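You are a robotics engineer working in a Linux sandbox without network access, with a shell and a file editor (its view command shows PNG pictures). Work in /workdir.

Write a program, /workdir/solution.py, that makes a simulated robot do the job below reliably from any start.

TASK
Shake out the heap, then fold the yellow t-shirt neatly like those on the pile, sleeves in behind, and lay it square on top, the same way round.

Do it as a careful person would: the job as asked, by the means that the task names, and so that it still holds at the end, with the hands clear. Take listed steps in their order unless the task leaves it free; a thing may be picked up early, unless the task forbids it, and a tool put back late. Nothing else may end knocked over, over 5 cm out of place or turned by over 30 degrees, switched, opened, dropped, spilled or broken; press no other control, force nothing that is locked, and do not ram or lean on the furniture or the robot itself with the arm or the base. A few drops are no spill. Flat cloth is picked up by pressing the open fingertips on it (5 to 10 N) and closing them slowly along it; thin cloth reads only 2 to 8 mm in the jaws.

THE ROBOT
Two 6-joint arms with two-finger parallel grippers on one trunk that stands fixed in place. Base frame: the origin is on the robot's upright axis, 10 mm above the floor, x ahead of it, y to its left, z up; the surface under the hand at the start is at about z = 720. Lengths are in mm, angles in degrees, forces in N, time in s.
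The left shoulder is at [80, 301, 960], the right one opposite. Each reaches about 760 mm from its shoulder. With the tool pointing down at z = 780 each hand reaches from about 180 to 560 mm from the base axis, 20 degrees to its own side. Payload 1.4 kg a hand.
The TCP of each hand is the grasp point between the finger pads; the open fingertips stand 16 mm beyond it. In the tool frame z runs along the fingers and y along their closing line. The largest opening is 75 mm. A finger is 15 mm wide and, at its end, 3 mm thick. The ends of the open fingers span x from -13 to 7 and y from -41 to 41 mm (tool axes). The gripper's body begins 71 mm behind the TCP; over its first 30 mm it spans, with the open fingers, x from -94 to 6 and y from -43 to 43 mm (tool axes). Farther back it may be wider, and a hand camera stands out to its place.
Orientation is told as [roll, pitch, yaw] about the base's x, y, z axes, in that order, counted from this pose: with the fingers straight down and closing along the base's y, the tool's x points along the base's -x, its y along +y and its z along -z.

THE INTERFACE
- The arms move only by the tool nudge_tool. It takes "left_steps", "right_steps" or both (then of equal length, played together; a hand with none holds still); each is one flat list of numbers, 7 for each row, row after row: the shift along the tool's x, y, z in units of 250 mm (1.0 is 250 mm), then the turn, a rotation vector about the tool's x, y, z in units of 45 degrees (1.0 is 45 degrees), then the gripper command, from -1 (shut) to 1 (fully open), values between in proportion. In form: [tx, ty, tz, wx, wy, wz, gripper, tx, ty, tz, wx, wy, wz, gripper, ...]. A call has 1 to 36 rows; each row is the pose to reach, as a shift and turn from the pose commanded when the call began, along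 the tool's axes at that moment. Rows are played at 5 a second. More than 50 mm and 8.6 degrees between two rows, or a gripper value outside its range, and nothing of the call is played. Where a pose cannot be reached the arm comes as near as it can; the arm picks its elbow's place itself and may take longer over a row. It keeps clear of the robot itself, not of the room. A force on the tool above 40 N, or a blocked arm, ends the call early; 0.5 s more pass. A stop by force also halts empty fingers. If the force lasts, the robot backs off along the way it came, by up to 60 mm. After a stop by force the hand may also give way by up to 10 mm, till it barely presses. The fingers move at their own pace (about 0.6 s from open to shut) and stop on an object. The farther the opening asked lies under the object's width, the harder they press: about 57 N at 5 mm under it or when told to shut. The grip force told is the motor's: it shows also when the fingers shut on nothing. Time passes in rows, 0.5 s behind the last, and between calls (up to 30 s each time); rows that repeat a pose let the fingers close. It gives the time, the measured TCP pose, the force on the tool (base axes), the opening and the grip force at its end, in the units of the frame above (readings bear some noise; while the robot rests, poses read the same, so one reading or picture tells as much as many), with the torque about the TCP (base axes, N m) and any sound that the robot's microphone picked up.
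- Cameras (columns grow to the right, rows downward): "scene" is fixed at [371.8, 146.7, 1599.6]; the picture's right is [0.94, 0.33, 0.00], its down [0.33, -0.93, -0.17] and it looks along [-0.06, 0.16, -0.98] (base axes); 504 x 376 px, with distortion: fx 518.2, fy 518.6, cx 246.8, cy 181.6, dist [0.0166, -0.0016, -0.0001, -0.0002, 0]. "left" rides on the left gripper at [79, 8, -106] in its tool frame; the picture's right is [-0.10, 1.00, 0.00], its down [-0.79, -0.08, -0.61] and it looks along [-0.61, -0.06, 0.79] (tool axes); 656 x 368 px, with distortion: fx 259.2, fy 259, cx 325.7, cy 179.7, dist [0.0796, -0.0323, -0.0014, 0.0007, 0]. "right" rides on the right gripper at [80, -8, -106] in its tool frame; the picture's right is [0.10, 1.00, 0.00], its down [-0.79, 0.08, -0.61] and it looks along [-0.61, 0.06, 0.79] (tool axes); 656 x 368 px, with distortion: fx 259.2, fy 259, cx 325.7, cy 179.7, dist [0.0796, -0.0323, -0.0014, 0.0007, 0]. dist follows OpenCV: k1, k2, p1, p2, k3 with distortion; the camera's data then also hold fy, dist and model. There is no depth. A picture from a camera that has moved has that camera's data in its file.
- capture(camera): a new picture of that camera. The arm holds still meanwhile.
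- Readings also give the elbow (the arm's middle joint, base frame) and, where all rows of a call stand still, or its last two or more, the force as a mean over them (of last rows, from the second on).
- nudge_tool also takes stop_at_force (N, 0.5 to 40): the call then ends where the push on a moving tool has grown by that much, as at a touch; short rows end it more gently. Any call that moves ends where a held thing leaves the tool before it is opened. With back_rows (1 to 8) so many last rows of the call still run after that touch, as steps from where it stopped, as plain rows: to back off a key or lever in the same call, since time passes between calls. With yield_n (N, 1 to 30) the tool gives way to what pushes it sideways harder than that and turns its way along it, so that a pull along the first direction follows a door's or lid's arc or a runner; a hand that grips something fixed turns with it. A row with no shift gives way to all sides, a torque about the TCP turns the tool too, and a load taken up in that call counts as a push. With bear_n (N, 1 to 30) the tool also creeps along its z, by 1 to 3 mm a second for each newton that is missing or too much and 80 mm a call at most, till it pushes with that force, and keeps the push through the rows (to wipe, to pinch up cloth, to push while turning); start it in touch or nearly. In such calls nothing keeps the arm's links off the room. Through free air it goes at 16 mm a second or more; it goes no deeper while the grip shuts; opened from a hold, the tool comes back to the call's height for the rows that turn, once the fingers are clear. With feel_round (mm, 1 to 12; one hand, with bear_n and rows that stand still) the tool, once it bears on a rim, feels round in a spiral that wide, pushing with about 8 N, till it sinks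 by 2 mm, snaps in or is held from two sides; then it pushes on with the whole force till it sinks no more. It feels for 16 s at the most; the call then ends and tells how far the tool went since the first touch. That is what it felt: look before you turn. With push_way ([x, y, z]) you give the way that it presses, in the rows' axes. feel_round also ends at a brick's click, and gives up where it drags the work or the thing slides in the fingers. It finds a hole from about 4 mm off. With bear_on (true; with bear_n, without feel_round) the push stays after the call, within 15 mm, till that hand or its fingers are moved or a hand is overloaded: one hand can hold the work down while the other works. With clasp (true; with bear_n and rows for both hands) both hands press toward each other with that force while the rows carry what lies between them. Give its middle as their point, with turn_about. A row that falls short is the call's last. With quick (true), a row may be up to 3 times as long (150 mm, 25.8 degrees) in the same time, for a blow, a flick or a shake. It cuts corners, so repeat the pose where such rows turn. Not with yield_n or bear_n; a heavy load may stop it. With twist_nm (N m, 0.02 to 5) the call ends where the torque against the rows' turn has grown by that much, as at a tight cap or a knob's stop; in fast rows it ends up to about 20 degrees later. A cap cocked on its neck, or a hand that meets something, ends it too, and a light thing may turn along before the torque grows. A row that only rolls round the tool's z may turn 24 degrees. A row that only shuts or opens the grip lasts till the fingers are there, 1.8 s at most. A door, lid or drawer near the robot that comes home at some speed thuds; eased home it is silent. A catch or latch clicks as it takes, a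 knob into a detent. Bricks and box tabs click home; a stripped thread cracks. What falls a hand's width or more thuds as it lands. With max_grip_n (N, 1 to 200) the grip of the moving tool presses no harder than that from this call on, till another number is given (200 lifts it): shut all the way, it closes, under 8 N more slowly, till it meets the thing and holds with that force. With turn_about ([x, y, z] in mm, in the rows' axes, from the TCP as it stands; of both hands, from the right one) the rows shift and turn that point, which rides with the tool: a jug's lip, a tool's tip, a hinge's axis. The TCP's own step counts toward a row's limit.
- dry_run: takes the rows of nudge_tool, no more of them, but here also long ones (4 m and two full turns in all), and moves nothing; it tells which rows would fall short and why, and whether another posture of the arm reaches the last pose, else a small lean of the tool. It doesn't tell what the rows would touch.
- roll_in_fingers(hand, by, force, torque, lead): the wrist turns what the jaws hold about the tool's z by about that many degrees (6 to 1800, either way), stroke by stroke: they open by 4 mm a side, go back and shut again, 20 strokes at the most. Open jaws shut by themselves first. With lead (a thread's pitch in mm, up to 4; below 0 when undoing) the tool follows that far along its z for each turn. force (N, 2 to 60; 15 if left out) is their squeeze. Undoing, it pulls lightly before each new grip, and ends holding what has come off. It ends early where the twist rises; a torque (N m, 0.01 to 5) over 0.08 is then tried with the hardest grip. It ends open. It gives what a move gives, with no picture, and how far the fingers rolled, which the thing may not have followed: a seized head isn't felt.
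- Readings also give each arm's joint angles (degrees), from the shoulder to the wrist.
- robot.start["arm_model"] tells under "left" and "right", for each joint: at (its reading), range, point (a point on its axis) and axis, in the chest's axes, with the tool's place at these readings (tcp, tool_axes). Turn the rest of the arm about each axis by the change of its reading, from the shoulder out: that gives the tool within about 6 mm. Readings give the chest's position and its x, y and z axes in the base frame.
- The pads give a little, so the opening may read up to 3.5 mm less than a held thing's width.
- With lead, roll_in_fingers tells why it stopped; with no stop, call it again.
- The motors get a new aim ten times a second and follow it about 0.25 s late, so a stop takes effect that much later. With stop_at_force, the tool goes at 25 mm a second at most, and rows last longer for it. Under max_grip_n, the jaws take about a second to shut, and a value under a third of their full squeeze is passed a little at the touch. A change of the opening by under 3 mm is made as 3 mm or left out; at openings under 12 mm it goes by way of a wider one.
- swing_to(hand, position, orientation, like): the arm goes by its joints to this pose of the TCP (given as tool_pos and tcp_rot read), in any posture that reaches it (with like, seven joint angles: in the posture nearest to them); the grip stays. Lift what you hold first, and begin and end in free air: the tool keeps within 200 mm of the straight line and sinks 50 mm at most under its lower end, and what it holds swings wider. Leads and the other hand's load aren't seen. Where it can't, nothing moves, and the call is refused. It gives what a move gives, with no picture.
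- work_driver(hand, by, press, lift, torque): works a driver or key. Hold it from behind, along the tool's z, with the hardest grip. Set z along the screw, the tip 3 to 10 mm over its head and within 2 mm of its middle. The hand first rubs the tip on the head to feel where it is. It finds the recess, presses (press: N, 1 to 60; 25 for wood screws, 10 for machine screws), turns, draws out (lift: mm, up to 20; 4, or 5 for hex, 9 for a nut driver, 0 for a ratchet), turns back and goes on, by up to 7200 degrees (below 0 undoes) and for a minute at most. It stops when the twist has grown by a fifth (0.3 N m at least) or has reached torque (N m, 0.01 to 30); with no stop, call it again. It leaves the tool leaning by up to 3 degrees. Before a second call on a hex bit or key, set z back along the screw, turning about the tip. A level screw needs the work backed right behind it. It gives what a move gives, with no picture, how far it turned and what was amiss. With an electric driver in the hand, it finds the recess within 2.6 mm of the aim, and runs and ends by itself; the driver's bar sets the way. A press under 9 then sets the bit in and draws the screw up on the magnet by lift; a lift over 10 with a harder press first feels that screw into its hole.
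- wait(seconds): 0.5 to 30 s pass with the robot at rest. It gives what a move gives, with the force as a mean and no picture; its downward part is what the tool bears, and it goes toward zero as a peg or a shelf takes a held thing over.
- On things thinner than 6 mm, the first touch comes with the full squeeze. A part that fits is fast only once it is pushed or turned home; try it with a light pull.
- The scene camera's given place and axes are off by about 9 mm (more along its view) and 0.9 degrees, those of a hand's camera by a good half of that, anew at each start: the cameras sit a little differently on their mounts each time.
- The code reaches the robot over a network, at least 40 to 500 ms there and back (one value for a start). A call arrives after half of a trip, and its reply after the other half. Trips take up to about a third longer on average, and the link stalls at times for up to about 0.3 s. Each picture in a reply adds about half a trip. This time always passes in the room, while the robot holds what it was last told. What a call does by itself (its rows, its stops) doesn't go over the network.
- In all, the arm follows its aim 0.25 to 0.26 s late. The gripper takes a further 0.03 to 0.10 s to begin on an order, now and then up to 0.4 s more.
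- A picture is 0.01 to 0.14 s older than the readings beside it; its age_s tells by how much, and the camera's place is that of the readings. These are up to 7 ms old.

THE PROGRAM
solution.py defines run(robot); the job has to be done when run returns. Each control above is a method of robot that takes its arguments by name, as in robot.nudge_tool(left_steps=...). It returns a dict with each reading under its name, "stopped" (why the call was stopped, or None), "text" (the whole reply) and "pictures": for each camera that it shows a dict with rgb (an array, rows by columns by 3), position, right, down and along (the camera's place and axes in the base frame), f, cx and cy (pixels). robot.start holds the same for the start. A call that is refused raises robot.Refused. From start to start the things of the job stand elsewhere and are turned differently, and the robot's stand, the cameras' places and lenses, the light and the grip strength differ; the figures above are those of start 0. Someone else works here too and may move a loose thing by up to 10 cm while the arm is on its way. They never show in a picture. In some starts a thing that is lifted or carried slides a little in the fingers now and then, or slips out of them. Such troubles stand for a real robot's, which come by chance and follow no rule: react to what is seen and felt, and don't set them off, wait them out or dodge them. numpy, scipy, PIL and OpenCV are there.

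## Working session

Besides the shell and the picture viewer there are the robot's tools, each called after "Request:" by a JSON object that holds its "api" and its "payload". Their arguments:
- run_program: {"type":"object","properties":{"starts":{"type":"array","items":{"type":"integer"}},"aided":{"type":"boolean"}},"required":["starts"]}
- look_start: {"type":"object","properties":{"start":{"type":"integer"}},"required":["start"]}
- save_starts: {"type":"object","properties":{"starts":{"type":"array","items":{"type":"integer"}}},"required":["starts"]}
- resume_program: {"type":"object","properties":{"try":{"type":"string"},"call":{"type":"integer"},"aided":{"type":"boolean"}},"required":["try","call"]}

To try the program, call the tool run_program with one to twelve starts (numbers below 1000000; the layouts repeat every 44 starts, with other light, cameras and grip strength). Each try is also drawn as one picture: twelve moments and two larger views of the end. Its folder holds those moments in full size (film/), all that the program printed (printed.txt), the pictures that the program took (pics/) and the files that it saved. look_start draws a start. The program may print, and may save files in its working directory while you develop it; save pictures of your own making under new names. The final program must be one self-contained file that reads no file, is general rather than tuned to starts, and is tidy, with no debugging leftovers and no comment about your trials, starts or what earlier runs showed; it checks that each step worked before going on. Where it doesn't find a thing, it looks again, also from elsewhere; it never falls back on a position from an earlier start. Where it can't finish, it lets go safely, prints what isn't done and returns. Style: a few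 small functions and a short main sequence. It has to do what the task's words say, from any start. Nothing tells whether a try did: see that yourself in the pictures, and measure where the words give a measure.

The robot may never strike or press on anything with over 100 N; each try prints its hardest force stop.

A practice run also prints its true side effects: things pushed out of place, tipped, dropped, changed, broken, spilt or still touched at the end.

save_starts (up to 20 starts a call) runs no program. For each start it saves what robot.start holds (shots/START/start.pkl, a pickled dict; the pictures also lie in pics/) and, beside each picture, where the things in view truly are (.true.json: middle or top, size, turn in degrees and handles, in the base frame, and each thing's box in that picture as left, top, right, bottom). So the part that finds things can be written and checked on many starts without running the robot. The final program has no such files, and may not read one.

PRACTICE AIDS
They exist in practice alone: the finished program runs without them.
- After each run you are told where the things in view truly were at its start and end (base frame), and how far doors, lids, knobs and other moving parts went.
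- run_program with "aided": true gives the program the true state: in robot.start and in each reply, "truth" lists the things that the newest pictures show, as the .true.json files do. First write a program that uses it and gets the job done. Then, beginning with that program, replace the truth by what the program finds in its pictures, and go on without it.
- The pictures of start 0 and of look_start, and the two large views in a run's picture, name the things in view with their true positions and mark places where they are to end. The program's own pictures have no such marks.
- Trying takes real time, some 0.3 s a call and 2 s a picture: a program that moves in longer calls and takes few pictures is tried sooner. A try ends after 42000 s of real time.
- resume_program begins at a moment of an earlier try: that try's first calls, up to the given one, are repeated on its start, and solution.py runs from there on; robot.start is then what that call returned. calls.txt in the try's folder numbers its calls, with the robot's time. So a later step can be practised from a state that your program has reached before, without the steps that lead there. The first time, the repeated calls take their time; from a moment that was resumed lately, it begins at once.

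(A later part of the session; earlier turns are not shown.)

```bash
cd /workdir && ls src dev && wc -l src/*.py
```

```text
dev:
balls.npy
cal2.py
cal3.py
caldata.pkl
calfit.py
chain.py
colfit.py
face.py
fake.py
film.py
flings.py
grid.py
hooks.py
l2.sh
last.sh
lib.py
main.py
mk.sh
mk2.sh
mont.py
nth.py
seq.py
show.py
show.sh
src.py
stereo.py
sub.py
sum.sh
tops.py
tp.py
truth.py
tv.py
vis.py

src:
a_geometry.py
b_vision.py
c_rig.py
d_calibrate.py
e_spread.py
f_fold.py
g_main.py
  125 src/a_geometry.py
  139 src/b_vision.py
  147 src/c_rig.py
  147 src/d_calibrate.py
  167 src/e_spread.py
  217 src/f_fold.py
   20 src/g_main.py
  962 total
```

```bash
cd /workdir && cat src/a*.py src/b*.py
```

```text
"""Shake out a heaped t-shirt, fold it with the sleeves behind and lay it on the pile."""
from contextlib import suppress
from itertools import product

import cv2
import numpy as np
from scipy import ndimage
from scipy.optimize import least_squares
from scipy.spatial.transform import Rotation

LEFT, RIGHT = HANDS = ("left", "right")
SIDES = {LEFT: 1, RIGHT: -1}
ARM_BASE = {LEFT: np.array([60.0, 300.0]), RIGHT: np.array([60.0, -300.0])}
SHOULDER_OUT, SHOULDER_Z, UPPER_ARM, FOREARM, WRIST_LINK = 20.0, 960.0, 264.0, 252.2, 74.0
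JOINT_MIN = np.array([-130, -80, 19, -70, -80, -113])
JOINT_MAX = np.array([130, 110, 156, 98, 80, 113])
TIP = np.array([-3.0, 0.0, 16.0])  # fingertips from the TCP, tool axes
WRIST = np.array([-41.0, 0.0, -182.3])  # wrist from the fingertips
LENS = np.array([82.0, 0.0, -122.0])  # hand camera from the fingertips
MOTOR = np.array([-72.0, 0.0, -110.0])  # the far end of the gripper's body
TRUNK = np.array([197, 520, 895])  # camera and motor have to stay beyond one of these
DOWN = np.diag([-1.0, 1.0, -1.0])
OPEN = 75.0
FINGER_HALF = 10.0
EVASIONS = np.array(sorted(product(range(-30, 31, 3), range(-50, 61)), key=lambda e: np.hypot(*e)))  # of yaw and lean
JOINT_STIFFNESS = np.array([80e3, 80e3, 40e3])  # shoulder, elbow, wrist: N mm per radian
# How far off the readings may be: the six joints, the arm's base, the camera's turn and its shift.
LIKELY_ERROR = np.array([0.3, 0.6, 0.5, 3, 3, 3, 12, 12, 4, 0.4, 0.4, 0.4, 5, 5, 6])
JOINTS, BASE, LENS_TURN, LENS_SHIFT = slice(0, 6), slice(6, 9), slice(9, 12), slice(12, 15)
PARK = {LEFT: dict(at=(230, 640), h=220, yaw=60, lean=10), RIGHT: dict(at=(290, -480), h=240, yaw=0, lean=10)}
READY = {LEFT: dict(at=(400, 420), h=200, yaw=10, lean=10, roll=0, spin=0),
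         RIGHT: dict(at=(240, 40), h=200, yaw=62, lean=15, roll=0, spin=0)}
WORK_MIDDLE = np.array([440.0, 380.0])
HANDOVER = np.array([320.0, 205.0])  # where both hands can pick up cloth
# Half the outline of the spread shirt: along it from the hem, and across from its middle line.
HALF_SHIRT = np.array([(0, 157), (242, 157), (237, 198), (315, 235), (388, 133), (425, 57), (412, 0)], float)
HALF_STRIP = np.array([(0, 66), (410, 84), (425, 57), (412, 0)], float)  # the same once that side is folded in
SHIRT_LENGTH = HALF_SHIRT[:, 0].max()
CUFF_SPAN = 2 * HALF_SHIRT[:, 1].max() - 10
CREEP = 9.0  # the side folds are made so far to the left, as they roll back when the packet is turned over
BALANCE = -10.0  # where the packet is held, from its middle toward the collar
SLEEVE_BAND = (230, 390)  # between these distances from the hem lie the sleeves
SLEEVE_OUT = 205  # a sleeve that can be held so far from the middle line is not curled


class Failed(Exception):
    """A step did not work."""


def persist(tries, step, *args):
    """Repeat a step until it works, but only so often."""
    for _ in range(tries - 1):
        try:
            return step(*args)
        except Failed as failure:
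            print("trying again:", failure)
    return step(*args)


# ---------------------------------------------------------------- geometry

def heading(degrees):
    return np.array([np.cos(np.radians(degrees)), np.sin(np.radians(degrees))])


def bearing(vector):
    return float(np.degrees(np.arctan2(vector[1], vector[0])))


def wrap(degrees):
    return (degrees + 180) % 360 - 180


def length(vector):
    return np.linalg.norm(vector, axis=-1)


def tool_axes(yaw, lean, roll=0.0, spin=0.0):
    """Fingers down and turned by yaw; their tips then point ahead by lean and to the left by roll, and spin."""
    angles = np.stack(np.broadcast_arrays(yaw, -np.asarray(lean), roll), -1)
    spun = Rotation.from_euler("z", spin, degrees=True).as_matrix()
    return Rotation.from_euler("ZYX", angles, degrees=True).as_matrix() @ spun @ DOWN


def joints_for(hand, tip, axes):
    """The arm's joint angles for a pose of the fingertips."""
    wrist = tip + axes @ WRIST
    away = wrist[..., :2] - ARM_BASE[hand]
    swing = np.arctan2(away[..., 1], away[..., 0])
    cos, sin = np.cos(swing)[..., None], np.sin(swing)[..., None]
    out = cos * axes[..., 0, :] + sin * axes[..., 1, :]
    across = cos * axes[..., 1, :] - sin * axes[..., 0, :]
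    pitch = np.arctan2(out[..., 2], -axes[..., 2, 2])
    r = length(away) - SHOULDER_OUT - WRIST_LINK * np.sin(pitch)
    z = wrist[..., 2] - SHOULDER_Z + WRIST_LINK * np.cos(pitch)
    elbow = np.arccos(np.clip((r * r + z * z - UPPER_ARM ** 2 - FOREARM ** 2) / (2 * UPPER_ARM * FOREARM), -1, 1))
    shoulder = np.arctan2(r, z) - np.arctan2(FOREARM * np.sin(elbow), UPPER_ARM + FOREARM * np.cos(elbow))
    return np.degrees(np.stack([swing, shoulder, elbow, np.pi - pitch - shoulder - elbow,
                                np.arcsin(np.clip(across[..., 2], -1, 1)),
                                np.arctan2(-across[..., 0], across[..., 1])], -1))


def pose_for(hand, joints):
    """The pose of the fingertips at these joint angles."""
    swing, shoulder, elbow, nod, tilt, spin = joints
    pitch = 180 - shoulder - elbow - nod
    z, r = UPPER_ARM * heading(shoulder) + FOREARM * heading(shoulder + elbow) + WRIST_LINK * heading(180 - pitch)
    axes = tool_axes(swing, pitch, tilt, spin)
    wrist = np.append(ARM_BASE[hand] + (SHOULDER_OUT + r) * heading(swing), SHOULDER_Z + z)
    return wrist - axes @ WRIST, axes


def steps_between(hand, start, end, step, turn):
    """In how many even steps the joints get from start to end, if the tool may only move and turn so far in each."""
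    for count in range(1, 200):
        tips, axes = map(np.array, zip(*[pose_for(hand, joints[:6]) for joints in np.linspace(start, end, count + 1)]))
        turns = Rotation.from_matrix(axes[1:] @ axes[:-1].transpose(0, 2, 1)).magnitude()
        if length(np.diff(tips - axes @ TIP, axis=0)).max() < step and turns.max() < np.radians(turn):
            break
    return count


def within_range(joints):
    return ((joints > JOINT_MIN) & (joints < JOINT_MAX)).all(-1)


# ---------------------------------------------------------------- pictures

def project(picture, place, axes, points):
    """Pixels of points, for a camera at that place with those axes; far outside where out of view."""
    local = (points - place) @ axes
    depth = np.maximum(local[..., 2], 1e-3)
    x, y = local[..., 0] / depth, local[..., 1] / depth
    k1, k2, p1, p2, k3 = picture["dist"]
    r = np.minimum(x * x + y * y, 2.6)
    scale = 1 + k1 * r + k2 * r * r + k3 * r ** 3
    x, y = np.clip(x, -3, 3), np.clip(y, -3, 3)
    return np.stack([picture["f"] * (x * scale + 2 * p1 * x * y + p2 * (r + 2 * x * x)) + picture["cx"],
                     picture["fy"] * (y * scale + 2 * p2 * x * y + p1 * (r + 2 * y * y)) + picture["cy"]], -1)


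def clear_of_gripper(picture, tip, axes):
    """Which pixels of a hand camera its own open gripper leaves free."""
    finger = np.array([(-13, 33, 6), (15, 33, 6), (15, 46, 6), (-13, 46, 6),
                       (15, 30, -66), (15, 68, -66), (-60, 30, -76), (-60, 90, -76)])
    body = np.array([(x, y, -84) for x in (16, -90) for y in (-66, 66)])
    free = np.ones(picture["rgb"].shape[:2], np.uint8)
    for part in (finger, finger * [1, -1, 1], body):
        pixels = project(picture, picture["place"], picture["axes"], tip + part @ axes.T)
        cv2.fillConvexPoly(free, cv2.convexHull(pixels.astype(np.int32)), 0)
    return free


class TopView:
    """A level plane as seen from above, pieced together from pictures."""

    def __init__(self, pictures, z, low=(120, -480), high=(920, 920), cell=2.0):
        self.low, self.cell = np.array(low, float), cell
        self.xy = np.stack(np.meshgrid(*[np.arange(a, b, cell) for a, b in zip(low, high)], indexing="ij"), -1)
        points = np.dstack([self.xy, np.full(self.xy.shape[:2], z)])
        self.rgb = np.zeros(points.shape, np.float32)
        slant = np.full(points.shape[:2], np.inf)
        for picture in pictures:
            pixels = project(picture, picture["place"], picture["axes"], points).astype(np.float32)
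            own = length(self.xy - picture["place"][:2]) / (picture["place"][2] - z)
            better = (cv2.remap(picture["free"], pixels, None, cv2.INTER_NEAREST) > 0) & (own < np.minimum(slant, 1.6))
            self.rgb[better] = cv2.remap(picture["rgb"], pixels, None, cv2.INTER_LINEAR,
                                         borderMode=cv2.BORDER_REPLICATE)[better]
            slant[better] = own[better]
        self.seen = np.isfinite(slant)
        red, green, blue = cv2.split(cv2.GaussianBlur(self.rgb, (0, 0), 1.5 / cell))
        yellow = (np.minimum(red, green) - blue > 0.26 * (red + 12)) & (green - blue > 0.5 * (red - blue))
        self.cloth = ndimage.binary_opening(ndimage.binary_fill_holes(yellow & self.seen), iterations=2)

    def garments(self, ignore=None):
        """The yellow patches, largest first, leaving out what a box covers."""
        labels, count = ndimage.label(self.cloth & ~ignore.covers(self.xy, 25) if ignore else self.cloth)
        patches = [labels == k for k in range(1, count + 1)]
        return sorted((p for p in patches if p.sum() * self.cell ** 2 > 8000), key=np.sum, reverse=True)

    def inks(self, patch):
        """Maps of the share of browner, of paler and of dark dull marks among a patch's plain cloth."""
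        red, green, blue = cv2.split(cv2.GaussianBlur(self.rgb, (0, 0), 1 / self.cell) + 8)
        hue, light = [value / np.median(value[patch]) for value in (green / red, green)]
        pallor = blue / green - np.median((blue / green)[patch])
        inner = ndimage.binary_erosion(ndimage.binary_closing(patch, iterations=10), iterations=2)
        return [cv2.GaussianBlur(np.float32(marks & inner), (0, 0), 12 / self.cell)
                for marks in (hue < 0.9, pallor > 0.25, (hue < 0.98) & (pallor > 0.1) & (light < 0.6))]

    def printed(self, patch):
        """Where a patch has the most of both browner and paler marks, and their share there."""
        share = np.minimum(*self.inks(patch)[:2])
        return self.xy[np.unravel_index(share.argmax(), share.shape)], share.max()


class Box:
    """A rectangle on the table: u runs along it from its middle, v to the left."""

    def __init__(self, middle, direction, size=(0, 0), top=0):
        self.middle, self.direction, self.size, self.top = np.asarray(middle, float), direction, np.asarray(size, float), top
        self.axes = np.array([heading(direction), heading(direction + 90)])

    def at(self, u, v):
        return self.middle + u * self.axes[0] + v * self.axes[1]

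    def local(self, points):
        return (points - self.middle) @ self.axes.T

    def covers(self, points, margin=0):
        return (abs(self.local(points)) < self.size / 2 + margin).all(-1)


class Garment:
    """A yellow patch in a top view."""

    def __init__(self, view, patch):
        self.view, self.patch = view, patch
        self.points = view.xy[patch]
        self.area = patch.sum() * view.cell ** 2
        contour = max(cv2.findContours(patch.astype(np.uint8), cv2.RETR_EXTERNAL, cv2.CHAIN_APPROX_NONE)[0], key=len)
        self.outline = view.xy[contour[:, 0, 1], contour[:, 0, 0]]
        self.depth = ndimage.distance_transform_edt(patch)[patch] * view.cell
        self.mark, share = view.printed(patch)
        self.face_up = share > 0.12 or view.inks(patch)[2].max() > 0.1

    def farthest(self, direction, inside=0, among=True):
        """The point farthest in a direction among those that lie so far inside the outline."""
        points = self.points[(self.depth >= inside) & among]
        if not len(points):
            raise Failed("there is no cloth where it should be")
        return points[np.argmax(points @ heading(direction))]

    def creases(self, box):
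        """How dark the narrow shadows on the cloth within a box are."""
        shadows = cv2.morphologyEx(np.log(self.view.rgb[..., 1] + 10), cv2.MORPH_BLACKHAT, np.ones((9, 9)))
        return np.percentile((shadows * self.patch)[box.covers(self.view.xy)], 97)

    def box(self, roughly):
        """The rectangle whose sides follow the outline best, pointing roughly in this direction."""
        def misfit(x):
            return (abs(Box(x[:2], x[2]).local(self.outline)) - x[3:] / 2).max(-1)

        turns = roughly + np.arange(-45, 46, 3)
        spans = [np.ptp(Box((0, 0), turn).local(self.outline), axis=0) for turn in turns]
        best = np.argmin(np.prod(spans, -1))
        x = least_squares(misfit, [*self.points.mean(0), turns[best], *spans[best]], loss="soft_l1", f_scale=3).x
        return Box(x[:2], x[2], x[3:])

    def fit(self, left_half, right_half, guess, among=True):
        """The place where a shape fits the outline best, and their overlap."""
        shape = np.vstack([left_half, right_half[::-1] * [1, -1]]).astype(np.float32)

        def inside_by(x, points):
            return np.array([cv2.pointPolygonTest(shape, tuple(p), True) for p in Box(x[:2], x[2]).local(points)])

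        outline = self.outline[among & (np.arange(len(self.outline)) % 3 == 0)]
        x = least_squares(inside_by, [*guess.middle, guess.direction], args=(outline,), loss="cauchy", f_scale=6,
                          jac=lambda x, p: np.transpose([inside_by(x + d, p) - inside_by(x - d, p) for d in np.eye(3) / 2])).x
        shared = self.area * np.mean(inside_by(x, self.points[::7]) > 0)
        return Box(x[:2], x[2]), shared / (self.area + cv2.contourArea(shape) - shared)

    def as_spread(self, half_folded=False):
        """Where the hem's middle is if the shirt lies spread, and how well that fits."""
        return self.fit(HALF_SHIRT, HALF_STRIP if half_folded else HALF_SHIRT, Box(self.points.mean(0) - [SHIRT_LENGTH / 2, 0], 0))
```

```bash
cd /workdir && cat src/c*.py src/d*.py
```

```text
# ---------------------------------------------------------------- the robot

class Rig:
    """Both arms and their cameras, with the errors of their readings taken out.

    A hand's state is: at (x, y), h (of its lowest point over the table), yaw, lean, roll, spin, grip (opening) and press (N).
    """

    def __init__(self, robot):
        self.robot, self.reading = robot, robot.start
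        self.table = 730.0
        self.error = {hand: np.zeros(len(LIKELY_ERROR)) for hand in HANDS}
        self.state, self.command, self.mount = {hand: dict(grip=OPEN) for hand in HANDS}, {}, {}
        for hand in HANDS:
            tip, axes = self.read_pose(hand)
            picture = robot.start["pictures"][hand]
            lens = np.stack([picture[k] for k in ("right", "down", "along")], -1)
            self.mount[hand] = axes.T @ (picture["position"] - tip), axes.T @ lens
        self.take_bearings()
        self.read_state()

    def read_pose(self, hand):
        axes = Rotation.from_euler("xyz", self.reading[hand + "_tcp_rot"], degrees=True).as_matrix() @ DOWN
        return self.reading[hand + "_tool_pos"] + axes @ TIP, axes

    def true_pose(self, hand):
        tip, axes = pose_for(hand, joints_for(hand, *self.read_pose(hand)) + self.error[hand][JOINTS])
        return tip + self.error[hand][BASE], axes

    def read_state(self):
        for hand in HANDS:
            tip, axes = self.true_pose(hand)
            yaw, pitch, roll = Rotation.from_matrix(axes @ DOWN).as_euler("ZYX", degrees=True)
            self.state[hand] = dict(at=tip[:2], h=tip[2] - self.table, yaw=yaw, lean=-pitch, roll=roll, spin=0,
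                                    grip=self.state[hand]["grip"], press=0)

    def take_bearings(self):
        """Make the poses now read the commanded ones."""
        for hand in HANDS:
            self.command[hand] = self.read_pose(hand)
            with suppress(self.robot.Refused):
                self.robot.swing_to(hand=hand, position=list(self.reading[hand + "_tool_pos"]),
                                    orientation=list(self.reading[hand + "_tcp_rot"]),
                                    like=list(self.reading[hand + "_joint angles"]))

    def aim(self, hand, state):
        """The joint angles to command for a state, turning and leaning the hand where it must; or None."""
        error, spin = self.error[hand], 0
        tip = np.append(state["at"], self.table + state["h"]) - error[BASE]
        for _ in range(3):
            wrist = (joints_for(hand, tip, tool_axes(state["yaw"], state["lean"], state["roll"], spin)) - error[JOINTS])[5]
            spin += np.clip(state["spin"] - spin, JOINT_MIN[5] + 3 - wrist, JOINT_MAX[5] - 3 - wrist)
        options = tool_axes(state["yaw"] + EVASIONS[:, 0], state["lean"] + EVASIONS[:, 1], state["roll"], spin)
        tips = tip + np.outer(abs(options[:, 2, :2]) @ [FINGER_HALF, state["grip"] / 2], [0, 0, 1])
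        joints = joints_for(hand, tips, options) - error[JOINTS]
        usable = within_range(joints)
        for part in (tips + options @ LENS, tips + options @ MOTOR):
            usable &= (abs(part) > TRUNK).any(-1) & (part[:, 2] > self.table + 38)
        if not usable.any():
            return None
        joints = joints[usable.argmax()]
        links = [SHOULDER_OUT, UPPER_ARM * heading(joints[1])[1], FOREARM * heading(joints[1] + joints[2])[1]]
        levers = length(state["at"] - ARM_BASE[hand]) - np.cumsum(links)
        joints[1:4] += np.degrees(state["press"] * levers / JOINT_STIFFNESS)
        return joints

    def way_to(self, hand, start, goal, count):
        """Evenly spaced joint angles and openings from one state to another: straight if possible."""
        states = [{key: value + (goal[key] - value) * k / count for key, value in start.items()} for k in range(1, count + 1)]
        aims = {k: joints for k, state in enumerate(states, 1) if (joints := self.aim(hand, state)) is not None}
        if count not in aims:
            raise Failed(f"{np.round(goal['at'])} is out of the {hand} hand's reach")
        return [np.append(aims[min(n for n in aims if n >= k)], state["grip"]) for k, state in enumerate(states, 1)]

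    def move(self, ways, quick=False, step=None):
        """Take each hand through its list of waypoints; a waypoint names what changes. Quick moves go by the joints."""
        step, turn = step or (110 if quick else 45), 24 if quick else 8
        state = dict(self.state)
        rows = {hand: [np.append(joints_for(hand, *self.command[hand]), state[hand]["grip"])] for hand in ways}
        for points in zip(*ways.values()):
            goals = {hand: {key: np.asarray(point.get(key, value), float) for key, value in state[hand].items()}
                     for hand, point in zip(ways, points)}
            count = max(point.get("rows", 1) for point in points)
            for hand in () if quick else ways:
                count = max(count, steps_between(hand, rows[hand][-1], *self.way_to(hand, state[hand], goals[hand], 1), step, turn))
            for aims in zip(*[self.way_to(hand, state[hand], goals[hand], count) for hand in ways]):
                parts = max(steps_between(hand, rows[hand][-1], aim, max(step, 48), turn) for hand, aim in zip(ways, aims))
                for hand, aim in zip(ways, aims):
                    rows[hand] += list(np.linspace(rows[hand][-1], aim, parts + 1)[1:])
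            state.update(goals)
        self.state = state
        for first in range(1, len(rows[hand]), 36):
            self.play({hand: [(*pose_for(hand, row[:6]), row[6]) for row in rows[hand][first:first + 36]] for hand in ways}, quick)

    def play(self, rows, quick):
        steps = {}
        for hand, poses in rows.items():
            tip0, axes0 = self.command[hand]
            steps[hand + "_steps"] = [float(value) for tip, axes, grip in poses for value in (
                *axes0.T @ (tip - axes @ TIP - tip0 + axes0 @ TIP) / 250,
                *Rotation.from_matrix(axes0.T @ axes).as_rotvec(degrees=True) / 45,
                np.clip(2 * grip / OPEN - 1, -1, 1))]
            self.command[hand] = poses[-1][:2]
        try:
            self.reading = self.robot.nudge_tool(quick=quick, **steps)
            trouble = self.reading["stopped"] or next((key for key in self.reading if "out of reach" in key), None)
        except self.robot.Refused as refusal:
            trouble = str(refusal)
        if trouble:
            short = max(length(self.read_pose(hand)[0] - self.command[hand][0]) for hand in rows)
            self.take_bearings()
            if self.reading.get("stopped") or short > 20:
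                self.read_state()
                raise Failed(trouble)

    def camera(self, picture, error):
        """The true place and axes of the camera that took a picture."""
        offset, lens = self.mount[picture["hand"]]
        tip, axes = pose_for(picture["hand"], picture["joints"] + error[JOINTS])
        turn = Rotation.from_rotvec(error[LENS_TURN], degrees=True).as_matrix()
        return tip + error[BASE] + axes @ (offset + error[LENS_SHIFT]), axes @ turn @ lens

    def look(self, hand, **where):
        """Take a picture with a hand's camera from a waypoint."""
        self.move({hand: [{"grip": OPEN, "roll": 0, "spin": 0, "press": 0, **where}, {}]}, quick=True)
        return self.picture(hand)

    def picture(self, hand):
        picture = dict(self.robot.capture(camera=hand)["pictures"][hand], hand=hand)
        picture.update(place=picture["position"], axes=np.stack([picture[k] for k in ("right", "down", "along")], -1))
        offset, lens = self.mount[hand]
        axes = picture["axes"] @ lens.T
        tip = picture["place"] - axes @ offset
        picture.update(joints=joints_for(hand, tip, axes), free=clear_of_gripper(picture, tip, axes))
        picture["place"], picture["axes"] = self.camera(picture, self.error[hand])
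        return picture

    def park(self, hand):
        """Raise a hand, upright if it can be, and take it aside."""
        state = dict(self.state[hand], h=max(self.state[hand]["h"], 160), press=0)
        raised = [point for point in (dict(state, roll=0), state) if self.aim(hand, point) is not None]
        self.move({hand: raised[:1] + [dict(PARK[hand], roll=0, spin=0, press=0, grip=OPEN)]}, quick=True)

    def holds(self, hand, least=0.7):
        return self.reading[hand + "_gripper_width"] > least


# ---------------------------------------------------------------- getting to know the place

def find_print(rig):
    """Where the print of the pile's top shirt is."""
    pictures = []
    for y, yaw in ((-20, 0), (-200, 0), (-120, -30), (60, 10)):
        pictures.append(rig.look(RIGHT, at=(275, y), h=250, yaw=yaw, lean=-5))
        view = TopView(pictures[-1:], rig.table + 40)
        for patch in view.garments():
            spot, strength = view.printed(patch)
            print('patch', patch.sum() * 4, spot, strength)  # DEV
            if strength > 0.2 and view.seen[length(view.xy - spot) < 45].all():
                return np.append(spot, rig.table + 40), pictures[-1]
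    raise Failed("the pile is not to be seen")


def viewpoints(rig, hand, mark):
    """Widely differing waypoints from which a hand's camera sees the mark."""
    options = np.array(list(product(range(-100, 101, 10), range(-20, 41, 10), range(-30, 31, 15),
                                    range(-36, 37, 12), (240, 300, 360))), float)
    turn, lean, roll, aside, distance = options.T
    yaw = bearing(mark[:2] - ARM_BASE[hand]) + turn
    axes = tool_axes(yaw, lean, roll)
    ray = np.stack(np.broadcast_arrays(-0.36, np.tan(np.radians(aside)), 1), -1)
    lens = mark - np.einsum("nij,nj->ni", axes, ray * (distance / length(ray))[:, None])
    tip = lens - axes @ LENS
    usable = (within_range(joints_for(hand, tip, axes)) & within_range(joints_for(hand, tip + [0, 0, FINGER_HALF], axes))
              & (tip[:, 0] > 235) & (lens[:, 0] > 210) & (tip[:, 2] > mark[2] + 110) & (lens[:, 2] > mark[2] + 0.65 * distance))
    for wish_turn, wish in product((-90, 0, 90), ((-20, 0, -36, 240), (30, 0, -36, 360), (30, 0, 36, 240), (-20, 0, 36, 360))):
        k = np.argmin(length((options - [wish_turn, *wish]) / [10, 15, 40, 12, 80]) + 1e3 * ~usable)
        yield dict(at=tip[k, :2], h=tip[k, 2] - rig.table, yaw=yaw[k], lean=lean[k], roll=roll[k])


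def sight(picture, pattern, mark):
    """The pixel at which a picture shows the pattern that lies near the mark, or None."""
    view = TopView([picture], mark[2], mark[:2] - 120, mark[:2] + 120, 1.0)
    if not view.cloth.any():
        return None
    view.rgb[~view.seen] = np.median(view.rgb[view.cloth], 0)
    match = cv2.matchTemplate(view.rgb, pattern, cv2.TM_CCOEFF_NORMED)
    middle = view.xy[np.unravel_index(match.argmax(), match.shape)] + (np.array(pattern.shape[:2]) - 1) / 2
    if match.max() < 0.7 or not view.seen[length(view.xy - middle) < 18].all():
        return None
    return project(picture, picture["place"], picture["axes"], np.append(middle, mark[2]))


def calibrate(rig):
    """Find the errors of joints and camera mounts by watching the pile's print from many sides."""
    rig.park(LEFT)
    mark, picture = find_print(rig)
    pattern = TopView([picture], mark[2], mark[:2] - 30, mark[:2] + 30.5, 1.0).rgb
    sightings = []
    for hand in (RIGHT, LEFT):
        pictures = [rig.look(hand, **where) for where in viewpoints(rig, hand, mark)]
        found = [(picture, pixel) for picture in pictures if (pixel := sight(picture, pattern, mark)) is not None]
        rig.park(hand)
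        print(hand, 'found', len(found))  # DEV
        if len(found) < 7:
            raise Failed("the pile's print was lost from view")
        sightings += found

    def misfit(x):
        errors = dict(zip(HANDS, np.split(x[3:], 2)))
        off = [project(picture, *rig.camera(picture, errors[picture["hand"]]), mark + x[:3]) - pixel for picture, pixel in sightings]
        return np.concatenate([np.ravel(off) / 0.7, x[3:] / np.tile(LIKELY_ERROR, 2)])

    fit = least_squares(misfit, np.zeros(3 + 2 * len(LIKELY_ERROR)), loss="soft_l1", f_scale=2)
    print('fit', np.abs(fit.fun[:-30]).mean().round(2), *np.split(fit.x[3:], 2), mark + fit.x[:3])  # DEV
    if np.abs(fit.fun[:2 * len(sightings)]).mean() > 2:
        raise Failed("the pile did not lie still")
    rig.error = dict(zip(HANDS, np.split(fit.x[3:], 2)))
    rig.read_state()
    return mark + fit.x[:3]


def touch(rig, hand, spot, above):
    """The height at which the fingertips, coming down from above, meet the table."""
    over = dict(at=spot, yaw=bearing(spot - ARM_BASE[hand]), lean=0, roll=0, grip=35, h=170)
    rig.move({hand: [over, dict(h=above + 15)]}, quick=True)
    for h in np.arange(above, above - 120, -7.0):
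        rig.move({hand: [dict(h=h)]})
        tip, axes = rig.true_pose(hand)
        reached = tip[2] - FINGER_HALF * abs(axes[2, 0]) - rig.table
        if reached - h > 13:
            rig.move({hand: [dict(h=170)]}, quick=True)
            return reached
    raise Failed("the table was not found")


def look_down(rig, hand, direction):
    """A picture, from high up, of the band of table that runs in this direction from the arm's base."""
    side = -1 if hand == LEFT else 1
    turn = dict(yaw=direction + 85 * side, lean=-16, roll=-28 * side)
    tip = np.append(ARM_BASE[hand] + 345 * heading(direction), 453) - tool_axes(**turn) @ LENS
    return rig.look(hand, at=tip[:2], h=tip[2], **turn)


def survey(rig, hand, near, height, ignore=None):
    """The garment nearest to a point, looked at from above until all of its outline has been seen."""
    first = bearing(near - ARM_BASE[hand])
    directions = sorted(set(np.clip(first + 18 * np.arange(-4.5, 5), -64, 64)), key=lambda d: abs(d - first))
    pictures = [look_down(rig, hand, directions.pop(0))]
    while directions:
        pictures.append(look_down(rig, hand, directions.pop(0)))
        view = TopView(pictures, rig.table + height)
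        patches = view.garments(ignore)
        if patches:
            patch = min(patches, key=lambda p: length(view.xy[p] - near).min())
            hidden = view.xy[ndimage.binary_dilation(patch, iterations=5) & ~view.seen & (view.xy[..., 0] > TRUNK[0])]
            wanted = [d for d in map(bearing, hidden - ARM_BASE[hand]) if abs(d) < 70]
            if len(wanted) < 10:
                return Garment(view, patch)
            directions.sort(key=lambda d: abs(d - wanted[0]))
    raise Failed("the garment could not be seen whole")


def find_pile(rig, near, top):
    """The top shirt of the pile as a box that points toward its collar."""
    shirt = survey(rig, RIGHT, near, top - 8)
    pile = shirt.box(bearing(shirt.points.mean(0) - shirt.mark))
    print('pile', pile.middle, round(pile.direction), pile.size, round(top), pile.local(shirt.mark)); rig.pb = (pile.middle, pile.direction, pile.size); rig.ph = top  # DEV
    return Box(pile.middle, pile.direction, pile.size, top)


def bare_spot(wish, shirt, pile):
    """The spot nearest to the wished one where nothing lies on the table."""
    spots = np.array(list(product(range(250, 460, 10), range(0, 650, 10))), float)
    free = (length(spots[:, None] - shirt.points[::20]).min(1) > 55) & ~pile.covers(spots, 70)
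    return spots[np.argmin(length(spots - wish) + 1e4 * ~free)]


def prepare(rig):
    """Calibrate the arms, feel for the table, and find the pile and the heap."""
    mark = persist(3, calibrate, rig)
    pile = find_pile(rig, mark[:2], mark[2] - rig.table)
    rig.park(RIGHT)
    heap = survey(rig, LEFT, WORK_MIDDLE, 4, pile)
    table = touch(rig, LEFT, bare_spot((430, 550), heap, pile), pile.top - 20)
    rig.park(LEFT)
    rig.error[RIGHT][BASE][2] += table - touch(rig, RIGHT, bare_spot((260, 220), heap, pile), table + 14)
    rig.table += table
    pile.top -= table
    rig.read_state()
    rig.park(RIGHT)
    return pile
```

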